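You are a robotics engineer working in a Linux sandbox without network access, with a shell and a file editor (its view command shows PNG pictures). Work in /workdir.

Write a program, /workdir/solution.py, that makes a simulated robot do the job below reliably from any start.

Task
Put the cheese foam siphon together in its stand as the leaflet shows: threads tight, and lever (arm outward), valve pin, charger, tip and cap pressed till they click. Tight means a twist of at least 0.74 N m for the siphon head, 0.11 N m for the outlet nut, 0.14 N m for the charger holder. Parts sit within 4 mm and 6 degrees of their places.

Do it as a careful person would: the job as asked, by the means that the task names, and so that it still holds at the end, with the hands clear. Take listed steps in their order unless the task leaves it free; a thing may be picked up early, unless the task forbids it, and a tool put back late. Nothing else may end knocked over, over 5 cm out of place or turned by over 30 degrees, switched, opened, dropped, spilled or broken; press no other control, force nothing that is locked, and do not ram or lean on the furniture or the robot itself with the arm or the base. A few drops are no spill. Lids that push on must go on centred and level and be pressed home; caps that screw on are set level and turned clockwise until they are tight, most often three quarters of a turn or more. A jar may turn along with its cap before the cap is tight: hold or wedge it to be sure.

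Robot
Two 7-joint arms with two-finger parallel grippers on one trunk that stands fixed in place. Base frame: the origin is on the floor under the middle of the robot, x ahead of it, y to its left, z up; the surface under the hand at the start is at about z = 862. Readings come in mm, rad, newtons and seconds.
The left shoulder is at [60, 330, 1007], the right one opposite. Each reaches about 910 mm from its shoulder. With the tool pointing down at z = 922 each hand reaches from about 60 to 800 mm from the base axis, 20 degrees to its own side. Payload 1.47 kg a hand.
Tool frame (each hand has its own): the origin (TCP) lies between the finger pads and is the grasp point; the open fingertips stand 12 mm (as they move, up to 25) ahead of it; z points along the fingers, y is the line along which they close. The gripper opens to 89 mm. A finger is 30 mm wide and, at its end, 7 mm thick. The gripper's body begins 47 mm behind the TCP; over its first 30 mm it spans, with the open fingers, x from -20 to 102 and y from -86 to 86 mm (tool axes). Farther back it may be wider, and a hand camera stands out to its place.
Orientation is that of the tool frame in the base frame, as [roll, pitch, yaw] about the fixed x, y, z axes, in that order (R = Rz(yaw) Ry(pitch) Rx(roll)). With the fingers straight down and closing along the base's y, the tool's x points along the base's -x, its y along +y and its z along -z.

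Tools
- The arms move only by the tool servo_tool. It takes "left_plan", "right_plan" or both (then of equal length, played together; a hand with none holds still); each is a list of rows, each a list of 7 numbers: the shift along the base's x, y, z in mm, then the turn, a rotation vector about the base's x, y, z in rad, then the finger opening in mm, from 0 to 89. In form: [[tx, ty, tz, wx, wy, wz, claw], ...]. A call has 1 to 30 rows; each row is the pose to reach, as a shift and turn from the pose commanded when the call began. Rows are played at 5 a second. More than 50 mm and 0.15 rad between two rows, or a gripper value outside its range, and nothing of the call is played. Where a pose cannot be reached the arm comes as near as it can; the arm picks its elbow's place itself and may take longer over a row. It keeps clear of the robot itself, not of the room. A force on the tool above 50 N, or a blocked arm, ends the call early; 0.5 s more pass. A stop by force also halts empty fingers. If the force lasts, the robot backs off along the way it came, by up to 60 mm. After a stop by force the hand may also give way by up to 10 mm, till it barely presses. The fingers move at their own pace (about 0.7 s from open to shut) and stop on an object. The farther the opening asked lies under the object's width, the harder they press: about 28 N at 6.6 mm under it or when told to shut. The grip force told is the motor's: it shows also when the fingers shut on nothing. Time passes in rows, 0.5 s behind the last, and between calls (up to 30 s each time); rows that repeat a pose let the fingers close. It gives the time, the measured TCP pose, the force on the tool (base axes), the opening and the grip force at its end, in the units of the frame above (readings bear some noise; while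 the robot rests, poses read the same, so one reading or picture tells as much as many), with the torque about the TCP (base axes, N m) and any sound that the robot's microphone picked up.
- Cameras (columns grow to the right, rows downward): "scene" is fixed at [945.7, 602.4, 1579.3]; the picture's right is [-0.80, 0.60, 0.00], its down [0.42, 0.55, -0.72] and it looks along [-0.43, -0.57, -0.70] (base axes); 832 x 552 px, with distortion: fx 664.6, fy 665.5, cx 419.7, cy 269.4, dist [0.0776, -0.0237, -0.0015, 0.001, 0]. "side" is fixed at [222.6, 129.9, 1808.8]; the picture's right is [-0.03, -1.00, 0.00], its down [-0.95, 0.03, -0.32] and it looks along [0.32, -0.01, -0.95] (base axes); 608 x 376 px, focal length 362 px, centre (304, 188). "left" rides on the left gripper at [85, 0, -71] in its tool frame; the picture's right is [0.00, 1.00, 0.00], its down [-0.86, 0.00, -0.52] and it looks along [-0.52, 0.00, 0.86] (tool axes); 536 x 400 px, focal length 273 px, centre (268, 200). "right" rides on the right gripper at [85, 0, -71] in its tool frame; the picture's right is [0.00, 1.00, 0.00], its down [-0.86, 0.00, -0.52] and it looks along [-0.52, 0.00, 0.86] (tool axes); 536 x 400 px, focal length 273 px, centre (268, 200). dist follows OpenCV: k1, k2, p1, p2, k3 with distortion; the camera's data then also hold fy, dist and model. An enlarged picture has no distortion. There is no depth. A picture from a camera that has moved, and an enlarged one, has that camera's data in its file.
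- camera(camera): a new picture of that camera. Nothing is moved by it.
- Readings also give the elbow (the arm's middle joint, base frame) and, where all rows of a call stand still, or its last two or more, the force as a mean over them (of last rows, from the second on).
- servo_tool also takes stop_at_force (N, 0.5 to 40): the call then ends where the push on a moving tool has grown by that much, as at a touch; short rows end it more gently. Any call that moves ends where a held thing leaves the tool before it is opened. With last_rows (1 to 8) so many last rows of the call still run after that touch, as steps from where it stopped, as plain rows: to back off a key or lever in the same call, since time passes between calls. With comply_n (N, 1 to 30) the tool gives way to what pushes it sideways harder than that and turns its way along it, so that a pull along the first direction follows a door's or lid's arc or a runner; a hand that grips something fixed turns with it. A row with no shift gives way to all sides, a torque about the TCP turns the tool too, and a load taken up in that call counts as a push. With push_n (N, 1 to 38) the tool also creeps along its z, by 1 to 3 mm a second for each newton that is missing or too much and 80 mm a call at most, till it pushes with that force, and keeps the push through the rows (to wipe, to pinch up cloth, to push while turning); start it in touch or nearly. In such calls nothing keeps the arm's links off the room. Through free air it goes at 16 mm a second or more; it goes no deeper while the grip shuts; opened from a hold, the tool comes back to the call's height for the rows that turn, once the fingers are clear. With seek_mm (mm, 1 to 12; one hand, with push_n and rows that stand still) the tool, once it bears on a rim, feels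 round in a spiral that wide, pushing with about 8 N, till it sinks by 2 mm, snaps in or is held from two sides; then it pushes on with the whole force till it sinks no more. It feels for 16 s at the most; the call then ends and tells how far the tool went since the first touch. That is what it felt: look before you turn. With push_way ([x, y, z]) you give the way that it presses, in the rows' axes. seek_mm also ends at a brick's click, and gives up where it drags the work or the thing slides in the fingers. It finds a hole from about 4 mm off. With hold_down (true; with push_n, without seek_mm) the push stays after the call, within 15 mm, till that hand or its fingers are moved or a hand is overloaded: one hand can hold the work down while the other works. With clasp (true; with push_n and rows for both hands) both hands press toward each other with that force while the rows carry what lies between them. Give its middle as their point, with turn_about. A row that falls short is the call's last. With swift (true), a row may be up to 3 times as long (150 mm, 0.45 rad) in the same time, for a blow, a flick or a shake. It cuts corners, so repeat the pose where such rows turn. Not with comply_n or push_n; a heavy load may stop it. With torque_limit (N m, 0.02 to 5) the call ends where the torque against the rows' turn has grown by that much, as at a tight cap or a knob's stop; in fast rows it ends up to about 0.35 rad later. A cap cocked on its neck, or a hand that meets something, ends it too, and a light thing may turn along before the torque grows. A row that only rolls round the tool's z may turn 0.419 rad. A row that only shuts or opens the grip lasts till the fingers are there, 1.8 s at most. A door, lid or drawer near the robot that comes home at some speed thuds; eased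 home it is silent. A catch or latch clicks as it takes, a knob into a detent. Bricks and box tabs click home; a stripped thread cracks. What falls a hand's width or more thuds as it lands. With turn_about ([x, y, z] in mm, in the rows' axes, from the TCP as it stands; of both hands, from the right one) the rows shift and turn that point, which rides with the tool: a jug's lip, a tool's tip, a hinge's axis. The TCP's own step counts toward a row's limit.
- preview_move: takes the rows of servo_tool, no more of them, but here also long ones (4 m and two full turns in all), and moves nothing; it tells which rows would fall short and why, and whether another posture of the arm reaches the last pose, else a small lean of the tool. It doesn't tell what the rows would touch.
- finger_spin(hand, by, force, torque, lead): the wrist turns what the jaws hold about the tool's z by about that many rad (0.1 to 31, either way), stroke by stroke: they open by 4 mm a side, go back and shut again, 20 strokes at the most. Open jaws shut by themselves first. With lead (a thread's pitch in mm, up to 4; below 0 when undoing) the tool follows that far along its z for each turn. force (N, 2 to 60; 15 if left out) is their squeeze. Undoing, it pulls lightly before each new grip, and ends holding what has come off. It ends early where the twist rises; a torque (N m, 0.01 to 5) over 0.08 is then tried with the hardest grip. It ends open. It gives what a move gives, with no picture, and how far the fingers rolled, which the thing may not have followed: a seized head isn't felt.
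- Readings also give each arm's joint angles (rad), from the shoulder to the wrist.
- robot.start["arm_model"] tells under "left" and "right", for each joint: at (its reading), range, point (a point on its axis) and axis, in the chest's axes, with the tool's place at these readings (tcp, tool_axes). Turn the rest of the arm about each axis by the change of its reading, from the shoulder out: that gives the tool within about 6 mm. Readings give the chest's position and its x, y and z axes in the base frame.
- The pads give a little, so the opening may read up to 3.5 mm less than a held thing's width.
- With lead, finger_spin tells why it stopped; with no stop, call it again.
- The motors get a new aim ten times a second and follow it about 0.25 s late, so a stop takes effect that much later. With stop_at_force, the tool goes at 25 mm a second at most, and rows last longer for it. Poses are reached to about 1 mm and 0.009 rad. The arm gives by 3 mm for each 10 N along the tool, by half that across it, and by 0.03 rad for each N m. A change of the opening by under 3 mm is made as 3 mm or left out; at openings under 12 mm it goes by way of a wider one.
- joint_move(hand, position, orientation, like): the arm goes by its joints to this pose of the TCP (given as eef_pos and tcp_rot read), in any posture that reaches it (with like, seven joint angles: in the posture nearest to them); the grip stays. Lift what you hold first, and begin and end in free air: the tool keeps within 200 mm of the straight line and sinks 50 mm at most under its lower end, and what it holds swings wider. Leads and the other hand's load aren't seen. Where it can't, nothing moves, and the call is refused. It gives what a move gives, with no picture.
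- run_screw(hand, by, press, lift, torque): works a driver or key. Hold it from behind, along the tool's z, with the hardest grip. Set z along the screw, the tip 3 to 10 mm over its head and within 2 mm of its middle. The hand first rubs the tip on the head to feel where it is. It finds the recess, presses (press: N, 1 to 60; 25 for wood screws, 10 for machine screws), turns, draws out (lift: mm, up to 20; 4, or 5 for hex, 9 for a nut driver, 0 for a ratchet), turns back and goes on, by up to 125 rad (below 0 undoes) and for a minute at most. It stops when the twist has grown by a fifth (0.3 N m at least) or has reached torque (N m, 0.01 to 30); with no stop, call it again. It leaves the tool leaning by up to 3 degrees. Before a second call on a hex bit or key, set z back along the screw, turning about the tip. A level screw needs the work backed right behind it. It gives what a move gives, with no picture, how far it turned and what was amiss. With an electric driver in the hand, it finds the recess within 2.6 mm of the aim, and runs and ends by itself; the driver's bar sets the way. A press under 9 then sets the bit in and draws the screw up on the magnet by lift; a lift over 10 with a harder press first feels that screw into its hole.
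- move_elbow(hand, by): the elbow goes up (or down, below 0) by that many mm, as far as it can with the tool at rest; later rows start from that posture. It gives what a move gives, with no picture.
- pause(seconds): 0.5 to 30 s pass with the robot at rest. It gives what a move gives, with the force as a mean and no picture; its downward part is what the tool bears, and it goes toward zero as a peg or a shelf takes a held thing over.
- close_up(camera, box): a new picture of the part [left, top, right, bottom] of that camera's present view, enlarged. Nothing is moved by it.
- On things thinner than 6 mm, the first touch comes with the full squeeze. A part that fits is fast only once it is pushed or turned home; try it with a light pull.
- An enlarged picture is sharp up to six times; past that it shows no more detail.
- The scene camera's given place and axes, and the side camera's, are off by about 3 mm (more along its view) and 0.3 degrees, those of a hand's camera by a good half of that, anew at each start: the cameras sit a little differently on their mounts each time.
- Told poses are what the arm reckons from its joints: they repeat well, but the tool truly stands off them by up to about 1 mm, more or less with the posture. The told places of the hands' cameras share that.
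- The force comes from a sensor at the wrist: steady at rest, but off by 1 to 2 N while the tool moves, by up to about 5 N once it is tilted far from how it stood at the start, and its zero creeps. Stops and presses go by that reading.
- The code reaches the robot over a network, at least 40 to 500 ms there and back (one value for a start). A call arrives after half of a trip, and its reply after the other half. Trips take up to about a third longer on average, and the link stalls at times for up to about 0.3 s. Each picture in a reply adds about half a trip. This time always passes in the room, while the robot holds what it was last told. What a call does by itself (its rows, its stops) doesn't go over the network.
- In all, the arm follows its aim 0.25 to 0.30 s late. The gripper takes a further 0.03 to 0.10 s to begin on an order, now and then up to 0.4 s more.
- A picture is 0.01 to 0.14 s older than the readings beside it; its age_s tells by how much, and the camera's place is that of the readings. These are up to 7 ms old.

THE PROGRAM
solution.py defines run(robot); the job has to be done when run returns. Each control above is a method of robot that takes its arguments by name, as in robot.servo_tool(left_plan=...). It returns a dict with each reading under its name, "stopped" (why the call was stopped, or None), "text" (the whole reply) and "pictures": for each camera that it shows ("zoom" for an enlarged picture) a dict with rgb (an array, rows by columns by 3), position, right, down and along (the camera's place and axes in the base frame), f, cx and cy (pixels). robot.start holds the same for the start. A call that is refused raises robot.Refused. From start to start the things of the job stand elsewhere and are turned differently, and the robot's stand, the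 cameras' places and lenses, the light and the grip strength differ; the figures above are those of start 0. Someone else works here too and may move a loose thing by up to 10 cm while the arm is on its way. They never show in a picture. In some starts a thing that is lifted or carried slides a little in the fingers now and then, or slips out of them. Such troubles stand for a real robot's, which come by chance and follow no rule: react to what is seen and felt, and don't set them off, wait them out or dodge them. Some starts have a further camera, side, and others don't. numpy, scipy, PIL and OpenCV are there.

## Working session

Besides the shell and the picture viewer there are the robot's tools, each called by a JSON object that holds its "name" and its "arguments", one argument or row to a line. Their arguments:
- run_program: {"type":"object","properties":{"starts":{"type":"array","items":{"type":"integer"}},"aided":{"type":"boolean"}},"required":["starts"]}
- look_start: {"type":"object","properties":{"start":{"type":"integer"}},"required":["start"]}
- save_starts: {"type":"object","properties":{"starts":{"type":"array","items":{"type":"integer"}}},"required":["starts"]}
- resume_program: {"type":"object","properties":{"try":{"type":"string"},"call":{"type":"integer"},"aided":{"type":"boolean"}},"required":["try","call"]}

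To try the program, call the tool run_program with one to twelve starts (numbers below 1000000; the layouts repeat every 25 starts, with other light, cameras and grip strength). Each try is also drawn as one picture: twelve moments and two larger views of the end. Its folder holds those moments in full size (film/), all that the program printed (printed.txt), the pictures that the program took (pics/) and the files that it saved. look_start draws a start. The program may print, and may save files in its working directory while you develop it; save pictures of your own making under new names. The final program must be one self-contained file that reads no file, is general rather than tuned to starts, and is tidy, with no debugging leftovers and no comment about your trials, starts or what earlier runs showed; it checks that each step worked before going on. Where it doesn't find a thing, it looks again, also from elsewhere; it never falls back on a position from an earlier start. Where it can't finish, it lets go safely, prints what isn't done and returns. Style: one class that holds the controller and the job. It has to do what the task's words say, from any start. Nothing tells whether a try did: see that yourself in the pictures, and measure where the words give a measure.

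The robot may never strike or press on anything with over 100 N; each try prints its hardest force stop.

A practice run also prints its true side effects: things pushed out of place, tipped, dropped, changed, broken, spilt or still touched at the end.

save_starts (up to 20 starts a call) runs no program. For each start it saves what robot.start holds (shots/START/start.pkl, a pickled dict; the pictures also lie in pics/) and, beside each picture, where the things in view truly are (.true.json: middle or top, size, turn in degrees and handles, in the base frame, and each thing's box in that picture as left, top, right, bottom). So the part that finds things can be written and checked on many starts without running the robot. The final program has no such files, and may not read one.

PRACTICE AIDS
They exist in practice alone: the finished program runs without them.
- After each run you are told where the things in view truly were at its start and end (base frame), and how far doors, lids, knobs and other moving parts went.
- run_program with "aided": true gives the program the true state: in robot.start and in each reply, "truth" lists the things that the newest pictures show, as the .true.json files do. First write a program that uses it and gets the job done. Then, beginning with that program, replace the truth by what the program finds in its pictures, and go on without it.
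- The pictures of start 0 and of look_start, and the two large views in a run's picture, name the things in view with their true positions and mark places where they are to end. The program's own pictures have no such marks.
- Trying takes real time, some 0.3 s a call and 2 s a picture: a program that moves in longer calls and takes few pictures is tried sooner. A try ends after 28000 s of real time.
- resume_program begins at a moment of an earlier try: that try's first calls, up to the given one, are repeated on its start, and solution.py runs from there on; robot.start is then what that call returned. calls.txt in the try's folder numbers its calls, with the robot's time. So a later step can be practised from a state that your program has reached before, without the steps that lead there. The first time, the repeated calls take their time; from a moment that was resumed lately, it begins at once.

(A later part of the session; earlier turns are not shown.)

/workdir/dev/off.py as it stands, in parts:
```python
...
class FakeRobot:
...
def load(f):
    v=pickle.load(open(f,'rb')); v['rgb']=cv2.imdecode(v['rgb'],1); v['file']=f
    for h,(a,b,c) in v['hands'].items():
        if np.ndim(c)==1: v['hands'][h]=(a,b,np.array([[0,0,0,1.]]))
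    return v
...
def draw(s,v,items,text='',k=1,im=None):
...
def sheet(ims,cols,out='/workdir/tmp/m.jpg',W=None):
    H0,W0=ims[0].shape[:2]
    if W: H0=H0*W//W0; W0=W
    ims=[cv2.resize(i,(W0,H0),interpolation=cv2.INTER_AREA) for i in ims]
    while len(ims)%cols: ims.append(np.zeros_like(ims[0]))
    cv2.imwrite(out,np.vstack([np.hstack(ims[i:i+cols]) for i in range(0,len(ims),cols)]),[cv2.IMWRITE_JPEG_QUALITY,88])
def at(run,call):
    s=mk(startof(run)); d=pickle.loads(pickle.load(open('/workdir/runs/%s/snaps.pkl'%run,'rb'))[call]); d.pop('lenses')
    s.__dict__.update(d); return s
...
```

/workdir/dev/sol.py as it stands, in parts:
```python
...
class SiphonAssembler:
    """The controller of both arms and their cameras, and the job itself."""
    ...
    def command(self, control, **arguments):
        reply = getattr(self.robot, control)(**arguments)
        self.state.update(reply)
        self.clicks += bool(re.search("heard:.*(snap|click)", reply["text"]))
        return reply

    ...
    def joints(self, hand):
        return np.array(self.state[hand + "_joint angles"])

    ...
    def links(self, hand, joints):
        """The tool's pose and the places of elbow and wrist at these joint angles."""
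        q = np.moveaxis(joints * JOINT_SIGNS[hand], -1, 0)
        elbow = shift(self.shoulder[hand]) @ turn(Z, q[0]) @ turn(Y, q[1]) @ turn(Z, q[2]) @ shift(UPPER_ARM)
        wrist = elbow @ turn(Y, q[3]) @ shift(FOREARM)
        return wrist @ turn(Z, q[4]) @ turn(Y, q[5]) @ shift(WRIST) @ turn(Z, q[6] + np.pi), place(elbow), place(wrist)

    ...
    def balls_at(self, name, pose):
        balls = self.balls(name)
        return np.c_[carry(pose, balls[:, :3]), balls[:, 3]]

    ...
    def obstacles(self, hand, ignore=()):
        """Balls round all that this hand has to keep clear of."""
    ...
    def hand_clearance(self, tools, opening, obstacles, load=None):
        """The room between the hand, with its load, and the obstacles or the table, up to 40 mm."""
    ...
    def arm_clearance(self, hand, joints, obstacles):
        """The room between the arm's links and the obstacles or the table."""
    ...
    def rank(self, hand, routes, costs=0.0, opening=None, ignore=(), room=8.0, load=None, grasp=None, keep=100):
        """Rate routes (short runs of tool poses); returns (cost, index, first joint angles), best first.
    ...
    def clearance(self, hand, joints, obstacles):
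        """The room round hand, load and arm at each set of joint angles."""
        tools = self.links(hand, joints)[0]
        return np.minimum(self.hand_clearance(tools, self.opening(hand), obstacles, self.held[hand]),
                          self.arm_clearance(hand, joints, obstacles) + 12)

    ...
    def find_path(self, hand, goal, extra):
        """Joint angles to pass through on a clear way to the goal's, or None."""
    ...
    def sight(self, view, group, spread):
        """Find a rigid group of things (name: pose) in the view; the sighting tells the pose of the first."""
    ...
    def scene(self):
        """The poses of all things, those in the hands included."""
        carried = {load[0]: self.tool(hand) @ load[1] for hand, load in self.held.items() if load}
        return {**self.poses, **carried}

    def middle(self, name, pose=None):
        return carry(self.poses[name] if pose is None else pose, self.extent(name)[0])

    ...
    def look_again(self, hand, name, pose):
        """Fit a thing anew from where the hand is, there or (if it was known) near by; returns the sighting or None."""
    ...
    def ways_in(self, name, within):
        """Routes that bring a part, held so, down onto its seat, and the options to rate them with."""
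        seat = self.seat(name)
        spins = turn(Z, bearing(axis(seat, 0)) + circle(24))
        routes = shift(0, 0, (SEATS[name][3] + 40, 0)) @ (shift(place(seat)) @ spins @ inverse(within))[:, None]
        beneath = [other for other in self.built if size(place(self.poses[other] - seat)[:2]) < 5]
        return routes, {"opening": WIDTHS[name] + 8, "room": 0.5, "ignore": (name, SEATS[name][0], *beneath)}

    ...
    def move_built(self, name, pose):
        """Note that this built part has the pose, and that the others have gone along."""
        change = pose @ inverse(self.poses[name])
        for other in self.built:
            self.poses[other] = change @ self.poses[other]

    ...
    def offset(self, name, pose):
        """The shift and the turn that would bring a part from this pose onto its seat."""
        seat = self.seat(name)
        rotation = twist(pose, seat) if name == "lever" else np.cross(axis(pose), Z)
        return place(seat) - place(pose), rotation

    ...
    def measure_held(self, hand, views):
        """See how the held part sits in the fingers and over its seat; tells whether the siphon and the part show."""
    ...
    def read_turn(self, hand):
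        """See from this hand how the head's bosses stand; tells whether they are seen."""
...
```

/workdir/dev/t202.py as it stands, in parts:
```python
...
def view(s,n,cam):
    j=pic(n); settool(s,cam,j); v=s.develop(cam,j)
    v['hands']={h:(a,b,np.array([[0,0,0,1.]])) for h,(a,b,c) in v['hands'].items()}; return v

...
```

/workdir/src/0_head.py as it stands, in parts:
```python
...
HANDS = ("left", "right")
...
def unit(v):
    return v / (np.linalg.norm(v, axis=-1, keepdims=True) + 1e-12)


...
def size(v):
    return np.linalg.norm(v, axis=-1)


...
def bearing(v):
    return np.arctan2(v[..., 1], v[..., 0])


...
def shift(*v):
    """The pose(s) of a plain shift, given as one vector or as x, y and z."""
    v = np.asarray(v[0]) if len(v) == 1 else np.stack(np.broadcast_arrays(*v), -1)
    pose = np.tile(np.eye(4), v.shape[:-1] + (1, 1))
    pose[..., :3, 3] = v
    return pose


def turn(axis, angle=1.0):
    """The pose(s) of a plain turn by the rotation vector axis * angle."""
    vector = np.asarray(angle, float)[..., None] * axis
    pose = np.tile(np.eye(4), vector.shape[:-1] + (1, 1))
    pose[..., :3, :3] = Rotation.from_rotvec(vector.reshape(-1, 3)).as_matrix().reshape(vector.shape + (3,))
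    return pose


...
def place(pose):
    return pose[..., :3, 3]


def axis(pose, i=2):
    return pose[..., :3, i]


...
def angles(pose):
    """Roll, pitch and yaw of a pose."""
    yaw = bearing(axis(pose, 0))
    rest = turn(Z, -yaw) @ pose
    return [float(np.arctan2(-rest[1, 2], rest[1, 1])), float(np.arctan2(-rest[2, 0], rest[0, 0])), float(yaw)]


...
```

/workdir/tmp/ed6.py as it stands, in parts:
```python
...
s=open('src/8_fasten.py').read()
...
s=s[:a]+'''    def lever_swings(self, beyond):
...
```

```bash
cd /workdir; cat > dev/t_meas.py <<'E'
import sys; sys.path.insert(0,'/workdir/dev')
from off import *
import re,collections
class T(SiphonAssembler):
    def measure(s,*a):
        r=super().measure(*a); s.log.append(r[1]); return r
out=[]
for r in sys.argv[2:]:
    txt=open(r+'/printed.txt').read()
    for m in re.finditer(r'measure (\w+) \[([\d, ]+)\] score ([\d.]+).*offset \[(.*?)\] \[(.*?)\]',txt):
        name,ids=m[1],[int(x) for x in m[2].split(',')]
        try: vs=[load(glob.glob(r+'/v%03d_*.pkl'%i)[0]) for i in ids]
        except IndexError: continue
        v=vs[-1]; s=T(FakeRobot(0)); s.log=[]
        for k in('poses','held','mat','built','mount_error','mat_colour'): setattr(s,k,v[k])
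        for h,(tool,op,_) in v['hands'].items():
            s.state[h+'_eef_pos']=place(tool); s.state[h+'_tcp_rot']=Rotation.from_matrix(tool[:3,:3]).as_euler('xyz'); s.state[h+'_gripper_width']=op
        s.cache=globals().setdefault('C',{})
        hand=[h for h in HANDS if s.held[h]]
        t=time.time()
        if hand: s.measure_held(hand[0],vs)
        elif name=='lever': continue
        else: s.measure(name,s.poses[name],np.diag([1,1,3,.05,.05,.08]),vs)
        by,rot=s.offset(name,s.scene()[name])
        out.append((r,name,bool(hand),ids,float(m[3]),np.array(s.log),by-np.array(m[4].split(),float),rot-np.array(m[5].split(),float),time.time()-t))
pickle.dump(out,open(sys.argv[1],'wb'))
E
(timeout 550 python3 dev/t_meas.py tmp/ma.pkl runs/027_* runs/030_* runs/028_* &  timeout 550 python3 dev/t_meas.py tmp/mb.pkl runs/024_* runs/023_*; wait) 2>&1 | tail -5
cat > dev/t_meas2.py <<'E'
import pickle,numpy as np,collections
np.set_printoptions(precision=2,suppress=True,linewidth=170)
o=pickle.load(open('tmp/ma.pkl','rb'))+pickle.load(open('tmp/mb.pkl','rb'))
g=collections.defaultdict(list)
for x in o: g[x[1],x[2]].append(x)
for k,v in g.items():
    f=np.array([x[5][x[5][:,1].argmax()] for x in v]); d=np.array([np.linalg.norm(x[6][:2]) for x in v])
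    print(k,len(v),'siphon',np.sort(f[:,0])[:3],'part',np.sort(f[:,1])[:4],'med %.2f'%np.median(f[:,1]),'dxy',np.sort(d)[-3:],'fits %.1f'%np.mean([len(x[5]) for x in v]),'t %.1f'%max(x[8] for x in v))
for x in o:
    if np.linalg.norm(x[6])>1.3 or np.linalg.norm(x[7])>.05: print(x[0][5:],*x[1:5],x[5][:,1],x[6],x[7])
E
python3 dev/t_meas2.py
```

```text
('bottle', True) 17 siphon [0.43 0.44 0.45] part [0.39 0.44 0.45 0.46] med 0.52 dxy [0.38 0.41 0.59] fits 3.1 t 2.6
('bottle', False) 17 siphon [0.46 0.49 0.49] part [0.46 0.46 0.47 0.49] med 0.54 dxy [0.13 0.13 0.16] fits 1.0 t 0.3
('sieve', True) 17 siphon [0.41 0.42 0.42] part [0.48 0.48 0.5  0.5 ] med 0.58 dxy [0.04 0.05 0.1 ] fits 2.2 t 3.0
('sieve', False) 17 siphon [0.47 0.5  0.56] part [0.57 0.58 0.65 0.65] med 0.70 dxy [0.04 0.04 0.05] fits 1.0 t 0.4
('gasket', True) 20 siphon [0.33 0.35 0.36] part [0.41 0.43 0.43 0.43] med 0.50 dxy [0.2  0.32 0.37] fits 3.1 t 3.7
('gasket', False) 17 siphon [0.43 0.44 0.44] part [0.66 0.72 0.74 0.77] med 0.83 dxy [0.03 0.03 0.04] fits 1.0 t 0.4
('head', True) 16 siphon [0.33 0.34 0.37] part [0.34 0.41 0.41 0.42] med 0.46 dxy [0.17 0.24 0.76] fits 4.3 t 7.2
('head', False) 18 siphon [0.37 0.4  0.45] part [0.01 0.02 0.48 0.48] med 0.55 dxy [0.05 0.06 0.54] fits 1.0 t 0.9
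('lever', True) 16 siphon [0.46 0.48 0.49] part [0.47 0.51 0.52 0.53] med 0.56 dxy [0.05 0.06 0.48] fits 1.4 t 9.1
('pin', True) 16 siphon [0.4  0.51 0.51] part [0.53 0.53 0.54 0.54] med 0.60 dxy [0.05 0.37 0.49] fits 1.0 t 1.8
('pin', False) 16 siphon [0.51 0.53 0.54] part [0.45 0.49 0.5  0.51] med 0.54 dxy [0.06 0.09 0.11] fits 1.0 t 1.0
('nut', True) 16 siphon [0.47 0.47 0.48] part [0.49 0.5  0.52 0.53] med 0.57 dxy [0.1  0.11 0.25] fits 1.6 t 8.3
('nut', False) 16 siphon [0.49 0.49 0.51] part [0.45 0.45 0.5  0.5 ] med 0.57 dxy [0.04 0.05 0.05] fits 1.0 t 1.1
('charger', True) 19 siphon [0.41 0.44 0.45] part [0.55 0.56 0.57 0.59] med 0.63 dxy [0.05 0.05 0.09] fits 1.0 t 1.9
('charger', False) 16 siphon [0.41 0.45 0.46] part [0.36 0.45 0.52 0.54] med 0.61 dxy [0.07 0.1  0.26] fits 1.0 t 1.1
('holder', True) 16 siphon [0.46 0.47 0.48] part [0.56 0.63 0.65 0.65] med 0.70 dxy [0.05 0.08 0.12] fits 1.0 t 1.8
('holder', False) 16 siphon [0.48 0.48 0.49] part [0.55 0.56 0.57 0.58] med 0.62 dxy [0.03 0.04 0.07] fits 1.0 t 1.3
('tip', True) 15 siphon [0.39 0.41 0.44] part [0.5  0.56 0.58 0.6 ] med 0.65 dxy [0.05 0.1  0.14] fits 1.3 t 7.6
('tip', False) 15 siphon [0.47 0.48 0.49] part [0.51 0.58 0.6  0.63] med 0.68 dxy [0.04 0.05 0.11] fits 1.0 t 0.8
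('cap', True) 15 siphon [0.42 0.46 0.51] part [0.57 0.6  0.66 0.69] med 0.73 dxy [0.05 0.08 0.43] fits 1.0 t 1.4
('cap', False) 15 siphon [0.46 0.46 0.49] part [0.44 0.54 0.62 0.67] med 0.70 dxy [0.03 0.06 0.17] fits 1.0 t 0.7
```

```bash
cd /workdir; cat > dev/t202b.py <<'E'
from t202 import *
s=at('030_start202',269); W=s.held['right'][1]; s.held['right']=None
s.state['right_gripper_width']=68
s.move_built('head',shift(512.4,-80.9,1003)@turn(Z,np.radians(0)))
v=view(s,261,'right'); s.close_look=lambda *a:v
print(s.read_turn('right'),np.degrees(bearing(axis(s.poses['head'],0)))); ims=[draw(s,v,[('head',s.poses['head'],(0,0,255))])]
s.state['right_eef_pos']=[300,-500,1200]
vs=[view(s,n,'left') for n in (267,269)]
seen,fit=s.measure('head',s.poses['head'],np.diag([1,1,3,.05,.05,.08]),vs); print(fit,place(seen),np.degrees(bearing(axis(seen,0))))
ims+=[draw(s,v,[('head',seen,(0,0,255))]) for v in vs]
s.state['right_gripper_width']=24.5
v=view(s,273,'right'); s.close_look=lambda *a:v
L=at('030_start202',258).poses['lever']; s.poses['lever']=L
g=s.look_again('right','lever',L); print(g['worth'],g['pose'][2,:3],s.poses['lever'][2,:3],L[2,:3],s.middle('lever'),s.middle('lever',L)); print(s.tool('right'))
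ims.append(draw(s,v,[('lever',g['pose'],(0,255,0))])); sheet(ims,4,W=400)
E
cd dev; python3 t202b.py
```

```text
True 53.30566742993282
[0.49 0.56] [ 514.78  -79.04 1003.39] 53.31296990254889
0.7119436137472958 [-0.15 -0.99 -0.07] [-0.13 -0.99 -0.04] [-0.13 -0.99 -0.04] [ 406.2  -117.41  867.98] [ 405.51 -118.6   867.98]
[[  -0.95   -0.31    0.    386.26]
 [  -0.31    0.95   -0.   -135.9 ]
 [  -0.     -0.     -1.    942.52]
 [   0.      0.      0.      1.  ]]
```

View /workdir/tmp/m.jpg

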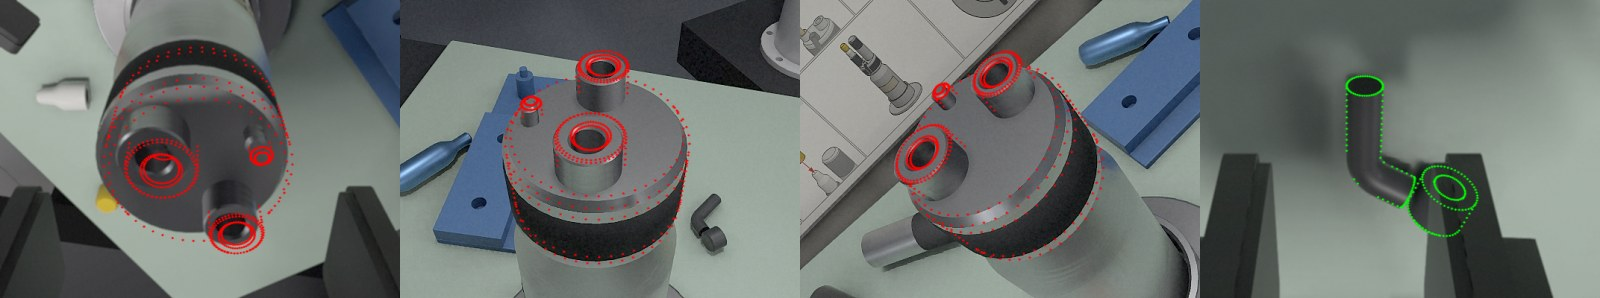

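```bash
cd /workdir; sed -n 225,250p runs/029_start202/calls.txt | tr '\n' ';'; echo; grep -E "^#(24[3-9]|25[89]|26[5-9]) " runs/030_start202/printed.txt | cut -c1-140; echo; grep -h "REFUSED" runs/02[1-9]_*/printed.txt runs/030*/printed.txt | sed -E 's/.*\] //' | sort | uniq -c; grep -h " jm " runs/02[1-9]_*/printed.txt | wc -l;  grep -h " jm " runs/02[1-9]_*/printed.txt | grep -E "DEV|stop|heard" | cut -c1-200 | head -20
```

```text
225 418.1 s close_up;226 422.3 s joint_move;227 424.7 s joint_move;228 426.3 s servo_tool;229 427.7 s joint_move;230 427.9 s close_up;231 430.3 s joint_move;232 430.5 s close_up;233 435.6 s joint_move;234 437.7 s servo_tool;235 441.5 s joint_move;236 441.7 s close_up;237 448.0 s servo_tool;238 449.7 s servo_tool;239 451.0 s servo_tool;240 452.4 s servo_tool;241 454.3 s servo_tool;242 461.1 s joint_move;243 462.4 s joint_move;244 464.2 s servo_tool;245 464.4 s close_up;246 468.8 s joint_move;247 469.0 s close_up;248 472.6 s joint_move;249 472.8 s close_up;250 475.7 s servo_tool;
#243 t411 observe<gather l jm [ 484.  -51. 1097.] q [ 0.7 -0.1  0.   2.   0.   0.7 -1.8] 
#246 t416 park<face l jm [ 367.  498. 1157.] q [-0.5 -0.8 -0.   2.3 -0.   1.1  0. ] 
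#247 t417 crown<turn_siphon r 0,0,0 r0.00 c68 -> 367.1,-497.1,1156.8 F -0.3,0.3,-0.4 M -0.04,-0.05,-0.02 w67.9 g0 (0s)
#248 t418 crown<turn_siphon r jm [ 496. -329. 1201.] q [-0.  -0.   0.   1.4 -0.   1.8 -0. ] 
#249 t421 crown<turn_siphon r jm [ 515.  -80. 1083.] q [ 0.5  0.1  0.   1.5 -0.   1.5 -0. ] 
#258 t433 pick<fetch r 0,0,0 r0.00 c24 -> 514.8,-80.4,1093 F -0.1,0.3,-0.4 M -0.03,-0.02,-0.02 w24.5 g0 (2s)
#259 t436 pick<fetch r jm [ 386. -136.  943.] q [ 1.8 -0.6 -1.1  2.4 -0.6  1.2 -2.4] 
#265 t448 pick<fetch r 0,0,60 r0.00 c0 -> 387.2,-133.8,947.9 F -0.3,0.1,-0.4 M 0.02,-0.03,-0.02 w8.4 g27 (2s)
#266 REFUSED joint_move right [ 544.36 -125.26 1127.92] it found no way there; nothing moved
#266 t452 line_up<set_in r jm [ 315.  -67. 1096.] q [ 0.4 -0.6 -0.1  2.4  0.8  1.3 -0.9] 
#267 t455 line_up<set_in r jm [ 544. -125. 1128.] q [-0.9 -0.5  0.9  2.5  2.3  1.3  0.6] 
#268 t456 line_up<set_in r jm [ 544. -125. 1058.] q [-1.  -0.3  1.   2.6  2.3  1.3  0.4] 
#269 t458 steer<line_up r 0.3,-0.4,-27.5 r0.00 c0 stop=5 -> 544.8,-126,1030.6 F -0.6,0,-0.1 M 0.02,0.03,-0.07 w8.4 g28 (2s)

     80 it found no way there; nothing moved
5031
#174 t332 observe<gather l jm [ 489.   69. 1091.] q [ 0.4 -0.1  0.2  1.8 -0.2  1.2 -2.1] DEV 0.26
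#338 t618 pick<fetch l jm [ 476.  147. 1182.] q [ 0.5 -0.   0.1  1.5 -0.2  1.7  1.2] DEV 0.33
#8 t12 overlook<survey l jm [ 530.  292. 1139.] q [ 0.2 -0.  -0.4  1.6  0.5  1.6 -1.7] DEV 0.38
#750 t1180 observe<gather l jm [ 472.   56. 1145.] q [ 0.5 -0.   0.3  1.6 -0.5  1.5 -0.2] DEV 0.34
#74 t158 put_down<relay r jm [ 356. -190.  938.] q [ 0.6  0.2  0.   1.7 -0.   1.2 -1. ] DEV 0.81 stopped (right hand): the held thing left the tool; the commanded pose is now the measured one
#148 t298 observe<gather r jm [ 447.    5. 1092.] q [ 0.5  0.   0.3  1.7 -0.3  1.3 -1.9] DEV 0.34
#42 t52 calibrate<prepare l jm [ 480.    5. 1001.] q [ 0.5  0.   0.3  1.9 -0.2  1.  -2.3] DEV 0.26
#8 t12 overlook<survey l jm [ 530.  292. 1139.] q [ 0.2 -0.  -0.4  1.6  0.5  1.6 -1.7] DEV 0.40
#510 t854 observe<gather l jm [ 474.   54. 1145.] q [ 0.6 -0.   0.3  1.6 -0.5  1.5 -0.2] DEV 0.28
#534 t888 observe<gather r jm [ 541. -225. 1024.] q [ 0.6  0.  -0.1  2.  -0.6  1.2  0.6] DEV 0.28
#140 t334 observe<gather r jm [ 496.   69. 1049.] q [ 0.5  0.   0.3  1.9 -0.4  0.7 -2.5] DEV 0.30
#677 t1150 observe<gather l jm [ 290.   71. 1206.] q [ 1.7 -0.7 -0.   2.7  1.5 -1.2 -1.9] DEV 2.76
#324 t555 line_up<set_in l jm [ 445.  106. 1127.] q [ 0.  -0.2 -0.   2.1  1.3  1.6  1.1] DEV 0.45 heard: thud, thud stopped (left hand): the held thing left the tool; the commanded pose is now the mea
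#609 t1056 line_up<set_in l jm [ 384.   42. 1182.] q [-0.2  0.   1.   1.4 -0.1  1.8  0.2] DEV 0.28
#265 t439 line_up<set_in r jm [ 464. -189. 1076.] q [ 0.6 -0.5  0.1  2.4 -0.9  1.  -0.5]  heard: thud stopped (right hand): the held thing left the tool; the commanded pose is now the measured one
#96 t181 observe<gather r jm [474.  14. 982.] q [ 0.7 -0.  -0.3  2.3  1.4  0.8 -0.6] DEV 0.26
#364 t611 observe<gather r jm [ 488.   82. 1123.] q [ 0.5  0.   0.3  1.8 -0.   0.8 -1.7] DEV 0.29
#439 t739 observe<gather r jm [ 488.   81. 1130.] q [ 0.5  0.   0.3  1.8 -0.   0.8 -1.7] DEV 0.31
#241 t457 line_up<set_in l jm [ 510.   75. 1159.] q [ 0.5  0.2  0.   1.2 -0.   1.7 -1. ]  heard: thud stopped (left hand): the held thing left the tool; the commanded pose is now the measured one
#112 t208 pick<relay r jm [441. -90. 947.] q [ 0.3 -0.   0.3  2.1  0.   1.  -2. ] DEV 0.27
```

```bash
cd /workdir; cat > dev/t_jm.py <<'E'
# duration of joint moves against the joint distance: detours show as outliers
import sys; sys.path.insert(0,'/workdir/dev')
from off import *
rows=[]
for r in sorted(glob.glob('runs/02[2-8]_*')+glob.glob('runs/030*')):
    if not os.path.exists(r+'/snaps.pkl'): continue
    sn=pickle.load(open(r+'/snaps.pkl','rb')); C=[l.split() for l in open(r+'/calls.txt')]
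    if len(C)<300: continue
    for a,b in zip(C,C[1:]):
        n=int(b[0])
        if b[3]=='joint_move' and a[3]=='joint_move' and n in sn and n-1 in sn:
            s0,s1=(pickle.loads(sn[k])['state'] for k in (n-1,n))
            d=max((abs(np.subtract(s1[h+'_joint angles'],s0[h+'_joint angles'])) for h in HANDS),key=np.sum)
            dp=max(size(np.subtract(s1[h+'_eef_pos'],s0[h+'_eef_pos'])) for h in HANDS)
            rows.append((r,n,float(b[1])-float(a[1]),d.max(),size(d),dp))
pickle.dump(rows,open('tmp/jm.pkl','wb'))
A=np.array([r[2:] for r in rows]); print(len(A))
for lo in np.arange(0,6,.5):
    m=(A[:,1]>lo)&(A[:,1]<=lo+.5)
    if m.any(): print(lo,m.sum(),np.percentile(A[m,0],[0,25,50,75,95,100]))
E
python3 dev/t_jm.py
```

```text
1451
0.0 380 [1.  1.2 1.4 1.7 2.2 4.7]
0.5 607 [1.4 1.7 1.9 2.1 2.6 9.7]
1.0 280 [1.9  2.2  2.4  2.6  3.41 3.7 ]
1.5 121 [2.5 2.9 3.  3.4 3.8 4.5]
2.0 49 [3.2 3.4 3.5 3.7 4.4 5.2]
2.5 7 [3.7  3.9  4.   4.45 4.88 5.  ]
3.0 3 [4.9  4.95 5.   5.3  5.54 5.6 ]
3.5 3 [4.9  4.95 5.   5.55 5.99 6.1 ]
4.0 1 [5.6 5.6 5.6 5.6 5.6 5.6]
```

```bash
cd /workdir; cat > dev/t202c.py <<'E'
from t202 import *
s=at('030_start202',269)
s.move_built('head',shift(513.5,-80,1003)@turn(Z,np.radians(60)))
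for n in (283,311,338):
    v=view(s,n,'right'); g=s.sight(v,{k:s.poses[k] for k in ('head','bottle')},np.diag([2,.3,.3,0,0,0])); print(n,g['score'],place(g['pose']))
s=at('030_start202',265); s.move_built('head',shift(514.8,-79,1003)@turn(Z,np.radians(53)))
e=at('030_start202',267)
a,b=s.joints('right'),e.joints('right')
routes,opt=s.ways_in('lever',s.held['right'][1]); opt['room']=-2
rk=s.rank('right',routes[:1],**opt); path=s.find_path('right',np.array(rk[0][2]),0); print(a,*path,sep='\n')
P=np.linspace(a,path[0],21); ob=s.obstacles('right'); T=s.links('right',P)[0]
tower=np.concatenate([s.balls_at(k,s.poses[k]) for k in s.built])
for q,t,g,h,k in zip(P,T,s.clearance('right',P,ob),s.hand_clearance(T,8,tower,s.held['right']),s.arm_clearance('right',P,tower)): print(place(t).round(),axis(t),'%.0f %.0f %.0f'%(g,h,k))
E
cd dev; python3 t202c.py; ls ../runs/029_start202/film; grep -h "jm.*DEV" ../runs/02[1-9]_*/printed.txt | grep -v stopped | sed -E 's/.*DEV ([0-9.]+).*/\1/' | sort -n | tail -8 | tr '\n' ' '
```

```text
283 0.3578048110334083 [ 513.1   -80.11 1003.15]
311 0.338484745251746 [ 513.33  -80.15 1003.17]
338 0.313377014703218 [ 513.44  -80.2  1003.3 ]
[ 1.77 -0.65 -1.07  2.35 -0.6   1.2  -2.41]
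[ 1.01 -0.73 -0.94  2.73  2.15  0.62 -0.08]
[ 1.22 -0.39 -1.    2.55  2.36  0.79 -0.06]
[ 387. -134.  948.] [ 0.    0.01 -1.  ] 40 40 100
[ 367. -125.  947.] [-0.1   0.09 -0.99] 40 40 101
[ 350. -114.  950.] [-0.18  0.19 -0.96] 40 40 102
[ 337. -103.  956.] [-0.26  0.29 -0.92] 40 40 104
[327. -92. 965.] [-0.31  0.39 -0.87] 40 40 105
[321. -81. 975.] [-0.35  0.49 -0.8 ] 40 40 108
[319. -71. 988.] [-0.36  0.58 -0.73] 40 40 110
[ 321.  -63. 1001.] [-0.36  0.68 -0.64] 40 40 113
[ 326.  -58. 1015.] [-0.34  0.76 -0.56] 40 40 117
[ 335.  -54. 1028.] [-0.3   0.83 -0.47] 40 40 121
[ 346.  -53. 1041.] [-0.24  0.89 -0.38] 40 40 127
[ 360.  -55. 1052.] [-0.17  0.94 -0.29] 40 40 133
[ 375.  -60. 1062.] [-0.09  0.97 -0.21] 40 40 140
[ 391.  -68. 1069.] [ 0.01  0.99 -0.14] 40 40 148
[ 408.  -79. 1075.] [ 0.11  0.99 -0.08] 40 40 157
[ 424.  -92. 1077.] [ 0.21  0.98 -0.03] 40 40 162
[ 439. -108. 1078.] [0.32 0.95 0.01] 40 40 152
[ 453. -126. 1075.] [0.42 0.91 0.04] 32 32 143
[ 466. -144. 1071.] [0.52 0.85 0.06] 32 32 135
[ 475. -164. 1064.] [0.61 0.79 0.06] 40 40 127
[ 483. -184. 1054.] [0.7  0.72 0.05] 40 40 121
00_0s.png
01_33s.png
02_60s.png
03_129s.png
04_185s.png
05_233s.png
06_327s.png
07_403s.png
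08_553s.png
09_808s.png
10_902s.png
11_1034s.png
0.31 0.33 0.34 0.34 0.38 0.40 2.76 2.77 
```

```bash
cd /workdir; python3 - <<'E'
import re,glob,numpy as np
n=0
for r in sorted(glob.glob('runs/02[1-8]_*')+glob.glob('runs/030*')):
    for m in re.finditer(r'measure (\w+) \[([\d, ]+)\].*siphon moved \[(.*?)\] \[(.*?)\]',open(r+'/printed.txt').read()):
        d=np.array(m[3].split(),float); a=float(m[4]); n+=1
        if np.linalg.norm(d)>3.2 or abs(a)>.06: print(r[5:],m[1],m[2],d,a)
print(n)
E
cat > solution.py <<'E'
def run(robot):
    for t in robot.camera(camera='scene')['truth']:
        if 'head' in t['name'] or 'stand' in t['name'] or 'bottle' in t['name']: print(t['name'],t['centre'],t['yaw'],t['tilt'])
    print(robot.start['right_joint angles'],robot.start['right_eef_pos'],robot.start['text'][-300:])
E
```

```text
022_start43 holder 139, 140 [ 3.07 -1.03  0.55] -0.0
689
```

{"name": "resume_program", "arguments": {
  "try": "029_start202",
  "call": 242,
  "aided": true
}}

```text
start 202: the program ran to its end; ended at 461 s after 1 calls; force stops 0; side effects: siphon lever is still touched; picture: runs/031_start202/film.png
truly, at the start (base frame, mm): siphon stand middle [563.0, -36.0, 881.0], turned -139.0 degrees; siphon bottle middle [813.0, 0.0, 934.0], turned 5.0 degrees; neck sieve middle [658.0, 164.0, 871.0], turned 106.0 degrees; head gasket middle [474.0, 44.0, 867.0], turned -44.0 degrees; siphon head middle [691.0, 42.0, 884.0], turned -104.0 degrees; siphon lever middle [405.0, -116.0, 868.0], turned 109.0 degrees; brass valve pin middle [531.0, 73.0, 866.0], turned 1.0 degrees; outlet nut middle [737.0, -51.0, 873.0], turned 78.0 degrees; gas charger middle [546.0, -257.0, 871.0], turned -74.0 degrees; charger holder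 middle [676.0, -107.0, 875.0], turned -160.0 degrees; foam tip middle [438.0, -4.0, 871.0], turned 102.0 degrees; tip cap middle [355.0, -43.0, 871.0], turned -77.0 degrees; small drying block middle [489.0, -241.0, 878.0], turned -129.0 degrees
truly, at the end (base frame, mm): siphon stand middle [512.0, -79.0, 881.0], turned -136.0 degrees; siphon bottle middle [513.0, -78.0, 943.0], turned 61.0 degrees; neck sieve middle [514.0, -76.0, 1010.0], turned 85.0 degrees; head gasket middle [514.0, -77.0, 1018.0], turned -51.0 degrees; siphon head middle [514.0, -77.0, 1025.0], turned 64.0 degrees; siphon lever middle [485.0, -158.0, 1076.0], turned 51.0 degrees; brass valve pin middle [531.0, 73.0, 866.0], turned 1.0 degrees; outlet nut middle [737.0, -51.0, 873.0], turned 78.0 degrees; gas charger middle [546.0, -257.0, 871.0], turned -74.0 degrees; charger holder middle [676.0, -107.0, 875.0], turned -160.0 degrees; foam tip middle [438.0, -4.0, 871.0], turned 102.0 degrees; tip cap middle [355.0, -43.0, 871.0], turned -77.0 degrees; small drying block middle [489.0, -241.0, 878.0], turned -129.0 degrees; leaflet middle [816.0, -274.0, 983.0], turned -130.0 degrees
siphon stand [512.0, -79.0, 881.0] -136.0 0
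siphon bottle [512.0, -78.0, 943.0] 61.0 1
head gasket [513.0, -76.0, 1018.0] -51.0 1
siphon head [513.0, -76.0, 1025.0] 64.0 1
[0.979, -0.698, -0.908, 2.735, 2.161, 0.651, -0.056] [484.2, -183.4, 1054.3] , -0.2]
right_ft_torque: [0.03, 0.02, -0.1]
right_gripper_width: 8.4
right_grasp_force: 28.0
right_joint angles: [0.979, -0.698, -0.908, 2.735, 2.161, 0.651, -0.056]
right_elbow: [3.0, -489.1, 1251.8]
chest position: [-0.1, 0.2, 1007.0]
chest axes: [[1.0, 0.0, 0.0], [0.0, 1.0, 0.0], [0.0, 0.0, 1.0]]
```

```bash
cd /workdir; cat > dev/e9.py <<'E'
def run(robot):
    s=SiphonAssembler(robot)
    def tr():
        return [(t['centre'],t['yaw'],t['tilt']) for t in s.command('camera',camera='scene')['truth'] if t['name']=='siphon head']
    def go(q):
        T=s.links('right',q)[0]; t=s.state['clock']; d=abs(q-s.joints('right')).max()
        try: r=s.command('joint_move',hand='right',position=place(T).tolist(),orientation=angles(T),like=q.tolist())
        except robot.Refused as e: print('refused',q); return
        print('d %.2f dt %.2f'%(d,r['clock']-t),'dev %.2f'%abs(s.joints('right')-q).max(),tr())
    a=s.joints('right'); b=np.array([1.01,-0.73,-0.94,2.73,2.15,0.62,-0.08]); print(a,tr())
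    for q in np.linspace(a,b,7)[1:]: go(q)
    for q in np.linspace(b,a,3)[1:]: go(q)
    for q in np.linspace(a,b,3)[1:]: go(q)
    for q in np.linspace(b,a,3)[1:]: go(q)
    go(b)
E
dev/mk e9
```

```text
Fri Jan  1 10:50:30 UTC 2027
```

{"name": "resume_program", "arguments": {
  "try": "029_start202",
  "call": 241,
  "aided": true
}}

```text
start 202: the program crashed; ended at 454 s after 0 calls; force stops 0; side effects: siphon lever is still touched; picture: runs/032_start202/film.png
truly, at the start (base frame, mm): siphon stand middle [563.0, -36.0, 881.0], turned -139.0 degrees; siphon bottle middle [813.0, 0.0, 934.0], turned 5.0 degrees; neck sieve middle [658.0, 164.0, 871.0], turned 106.0 degrees; head gasket middle [474.0, 44.0, 867.0], turned -44.0 degrees; siphon head middle [691.0, 42.0, 884.0], turned -104.0 degrees; siphon lever middle [405.0, -116.0, 868.0], turned 109.0 degrees; brass valve pin middle [531.0, 73.0, 866.0], turned 1.0 degrees; outlet nut middle [737.0, -51.0, 873.0], turned 78.0 degrees; gas charger middle [546.0, -257.0, 871.0], turned -74.0 degrees; charger holder middle [676.0, -107.0, 875.0], turned -160.0 degrees; foam tip middle [438.0, -4.0, 871.0], turned 102.0 degrees; tip cap middle [355.0, -43.0, 871.0], turned -77.0 degrees; small drying block middle [489.0, -241.0, 878.0], turned -129.0 degrees
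truly, at the end (base frame, mm): siphon stand middle [515.0, -77.0, 881.0], turned -140.0 degrees; siphon bottle middle [516.0, -77.0, 942.0], turned 50.0 degrees; neck sieve middle [516.0, -76.0, 1010.0], turned 74.0 degrees; head gasket middle [516.0, -77.0, 1018.0], turned -62.0 degrees; siphon head middle [516.0, -77.0, 1025.0], turned 53.0 degrees; siphon lever middle [408.0, -118.0, 928.0], turned 109.0 degrees; brass valve pin middle [531.0, 73.0, 866.0], turned 1.0 degrees; outlet nut middle [737.0, -51.0, 873.0], turned 78.0 degrees; gas charger middle [546.0, -257.0, 871.0], turned -74.0 degrees; charger holder middle [676.0, -107.0, 875.0], turned -160.0 degrees; foam tip middle [438.0, -4.0, 871.0], turned 102.0 degrees; tip cap middle [355.0, -43.0, 871.0], turned -77.0 degrees; small drying block middle [489.0, -241.0, 878.0], turned -129.0 degrees; leaflet middle [816.0, -274.0, 983.0], turned -130.0 degrees
Traceback (most recent call last):
  File "solution.py", line 2161, in run
    s=SiphonAssembler(robot)
  File "solution.py", line 311, in __init__
    self.mount = {h: inverse(self.tool(h)) @ self.camera_pose(self.lenses[h]) for h in HANDS}
                                                              ~~~~~~~~~~~^^^
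KeyError: 'left'
```

```bash
cd /workdir; sed -i "s/    s=SiphonAssembler(robot)/    s=Dev.resumed(robot); s.__class__=SiphonAssembler/" dev/e9.py; dev/mk e9 030_start202 265
```

```text
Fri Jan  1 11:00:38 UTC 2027
```

{"name": "resume_program", "arguments": {
  "try": "029_start202",
  "call": 241,
  "aided": true
}}

```text
start 202: the program ran to its end; ended at 492 s after 27 calls; force stops 0; side effects: siphon lever is still touched; picture: runs/033_start202/film.png
truly, at the start (base frame, mm): siphon stand middle [563.0, -36.0, 881.0], turned -139.0 degrees; siphon bottle middle [813.0, 0.0, 934.0], turned 5.0 degrees; neck sieve middle [658.0, 164.0, 871.0], turned 106.0 degrees; head gasket middle [474.0, 44.0, 867.0], turned -44.0 degrees; siphon head middle [691.0, 42.0, 884.0], turned -104.0 degrees; siphon lever middle [405.0, -116.0, 868.0], turned 109.0 degrees; brass valve pin middle [531.0, 73.0, 866.0], turned 1.0 degrees; outlet nut middle [737.0, -51.0, 873.0], turned 78.0 degrees; gas charger middle [546.0, -257.0, 871.0], turned -74.0 degrees; charger holder middle [676.0, -107.0, 875.0], turned -160.0 degrees; foam tip middle [438.0, -4.0, 871.0], turned 102.0 degrees; tip cap middle [355.0, -43.0, 871.0], turned -77.0 degrees; small drying block middle [489.0, -241.0, 878.0], turned -129.0 degrees
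truly, at the end (base frame, mm): siphon stand middle [510.0, -81.0, 881.0], turned -134.0 degrees; siphon bottle middle [510.0, -81.0, 942.0], turned 60.0 degrees; siphon head middle [510.0, -81.0, 1025.0], turned 67.0 degrees; siphon lever middle [483.0, -162.0, 1076.0], turned 52.0 degrees; brass valve pin middle [531.0, 73.0, 866.0], turned 1.0 degrees; outlet nut middle [737.0, -51.0, 873.0], turned 78.0 degrees; gas charger middle [546.0, -257.0, 871.0], turned -74.0 degrees; charger holder middle [676.0, -107.0, 875.0], turned -160.0 degrees; foam tip middle [438.0, -4.0, 871.0], turned 102.0 degrees; tip cap middle [355.0, -43.0, 871.0], turned -77.0 degrees; small drying block middle [489.0, -241.0, 878.0], turned -129.0 degrees; leaflet middle [816.0, -274.0, 983.0], turned -130.0 degrees
[ 1.77 -0.64 -1.07  2.35 -0.6   1.21 -2.41] [([516.0, -77.0, 1025.0], 53.0, 0)]
d 0.46 dt 1.70 dev 0.02 [([516.0, -77.0, 1025.0], 53.0, 0)]
d 0.44 dt 1.70 dev 0.01 [([516.0, -77.0, 1025.0], 53.0, 0)]
d 0.47 dt 1.70 dev 0.02 [([516.0, -77.0, 1025.0], 53.0, 0)]
d 0.44 dt 1.80 dev 0.01 [([516.0, -77.0, 1025.0], 53.0, 0)]
d 0.45 dt 1.70 dev 0.01 [([516.0, -77.0, 1025.0], 53.0, 0)]
d 0.45 dt 1.70 dev 0.01 [([516.0, -77.0, 1025.0], 53.0, 0)]
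d 1.37 dt 3.80 dev 0.02 [([516.0, -77.0, 1025.0], 53.0, 0)]
d 1.40 dt 3.10 dev 0.04 [([516.0, -77.0, 1025.0], 53.0, 0)]
d 1.34 dt 3.10 dev 0.01 [([516.0, -77.0, 1025.0], 53.0, 0)]
d 1.36 dt 3.70 dev 0.05 [([516.0, -77.0, 1025.0], 53.0, 0)]
d 1.37 dt 3.80 dev 0.02 [([516.0, -77.0, 1025.0], 53.0, 0)]
d 1.40 dt 3.10 dev 0.03 [([516.0, -77.0, 1025.0], 53.0, 0)]
d 2.72 dt 6.80 dev 0.04 [([510.0, -81.0, 1025.0], 67.0, 0)]
```

```bash
cd /workdir; ls runs/033_start202/film; python3 - <<'E'
t=open('dev/e9.py').read()
t=t[:t.index("    for q in np.linspace(a,b,7)")]+'''    def bulge(p,q):
        P=place(s.links('right',np.linspace(p,q,25))[0]); u=unit(P[-1]-P[0])
        return 'bulge %.0f perp %.0f length %.0f'%(size(P-np.linspace(P[0],P[-1],25)).max(),size(np.cross(P-P[0],u)).max(),size(np.diff(P,axis=0)).sum())
    for q in np.linspace(a,b,4)[1:]: go(q)
    for f in (.4,.6,.7,.8,.9,1):
        q=b+f*(a-b); print(f,bulge(b,q),end=' '); go(q)
        go(b)
'''
open('dev/e9.py','w').write(t)
E
dev/mk e9 030_start202 265
```

```text
00_452s.png
01_454s.png
02_458s.png
03_460s.png
04_461s.png
05_465s.png
06_469s.png
07_475s.png
08_479s.png
09_482s.png
10_492s.png
11_492s.png
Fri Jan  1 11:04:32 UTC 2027
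```

{"name": "resume_program", "arguments": {
  "try": "029_start202",
  "call": 241,
  "aided": true
}}

```text
start 202: the program ran to its end; ended at 528 s after 31 calls; force stops 0; side effects: siphon lever is still touched; picture: runs/034_start202/film.png
truly, at the start (base frame, mm): siphon stand middle [563.0, -36.0, 881.0], turned -139.0 degrees; siphon bottle middle [813.0, 0.0, 934.0], turned 5.0 degrees; neck sieve middle [658.0, 164.0, 871.0], turned 106.0 degrees; head gasket middle [474.0, 44.0, 867.0], turned -44.0 degrees; siphon head middle [691.0, 42.0, 884.0], turned -104.0 degrees; siphon lever middle [405.0, -116.0, 868.0], turned 109.0 degrees; brass valve pin middle [531.0, 73.0, 866.0], turned 1.0 degrees; outlet nut middle [737.0, -51.0, 873.0], turned 78.0 degrees; gas charger middle [546.0, -257.0, 871.0], turned -74.0 degrees; charger holder middle [676.0, -107.0, 875.0], turned -160.0 degrees; foam tip middle [438.0, -4.0, 871.0], turned 102.0 degrees; tip cap middle [355.0, -43.0, 871.0], turned -77.0 degrees; small drying block middle [489.0, -241.0, 878.0], turned -129.0 degrees
truly, at the end (base frame, mm): siphon stand middle [512.0, -73.0, 881.0], turned -141.0 degrees; siphon bottle middle [513.0, -73.0, 942.0], turned 52.0 degrees; siphon head middle [513.0, -73.0, 1025.0], turned 107.0 degrees; siphon lever middle [482.0, -162.0, 1075.0], turned 51.0 degrees; brass valve pin middle [531.0, 73.0, 866.0], turned 1.0 degrees; outlet nut middle [737.0, -51.0, 873.0], turned 78.0 degrees; gas charger middle [546.0, -257.0, 871.0], turned -74.0 degrees; charger holder middle [676.0, -107.0, 875.0], turned -160.0 degrees; foam tip middle [438.0, -4.0, 871.0], turned 102.0 degrees; tip cap middle [355.0, -43.0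, 871.0], turned -77.0 degrees; small drying block middle [489.0, -241.0, 878.0], turned -129.0 degrees; leaflet middle [816.0, -274.0, 983.0], turned -130.0 degrees
[ 1.77 -0.64 -1.07  2.35 -0.6   1.21 -2.41] [([516.0, -77.0, 1025.0], 53.0, 0)]
d 0.92 dt 2.20 dev 0.02 [([516.0, -77.0, 1025.0], 53.0, 0)]
d 0.90 dt 2.50 dev 0.03 [([516.0, -77.0, 1025.0], 53.0, 0)]
d 0.90 dt 2.40 dev 0.05 [([516.0, -77.0, 1025.0], 53.0, 0)]
0.4 bulge 27 perp 26 length 176 d 1.10 dt 2.80 dev 0.03 [([516.0, -77.0, 1025.0], 53.0, 0)]
d 1.08 dt 2.80 dev 0.05 [([516.0, -77.0, 1025.0], 53.0, 0)]
0.6 bulge 58 perp 56 length 246 d 1.65 dt 4.90 dev 0.02 [([516.0, -77.0, 1025.0], 53.0, 0)]
d 1.63 dt 4.80 dev 0.03 [([516.0, -77.0, 1025.0], 53.0, 0)]
0.7 bulge 78 perp 74 length 278 d 1.92 dt 5.70 dev 0.02 [([516.0, -77.0, 1025.0], 53.0, 0)]
d 1.90 dt 5.70 dev 0.05 [([516.0, -77.0, 1025.0], 53.0, 0)]
0.8 bulge 99 perp 92 length 310 d 2.19 dt 6.30 dev 0.03 [([516.0, -77.0, 1025.0], 53.0, 0)]
d 2.17 dt 6.30 dev 0.05 [([516.0, -77.0, 1025.0], 53.0, 0)]
0.9 bulge 121 perp 111 length 346 d 2.46 dt 6.60 dev 0.03 [([516.0, -83.0, 1025.0], 50.0, 1)]
d 2.45 dt 6.70 dev 0.04 [([514.0, -83.0, 1025.0], 83.0, 0)]
1 bulge 144 perp 131 length 388 d 2.75 dt 6.80 dev 0.04 [([515.0, -68.0, 1026.0], 61.0, 1)]
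d 2.71 dt 6.70 dev 0.04 [([513.0, -73.0, 1025.0], 107.0, 0)]
```

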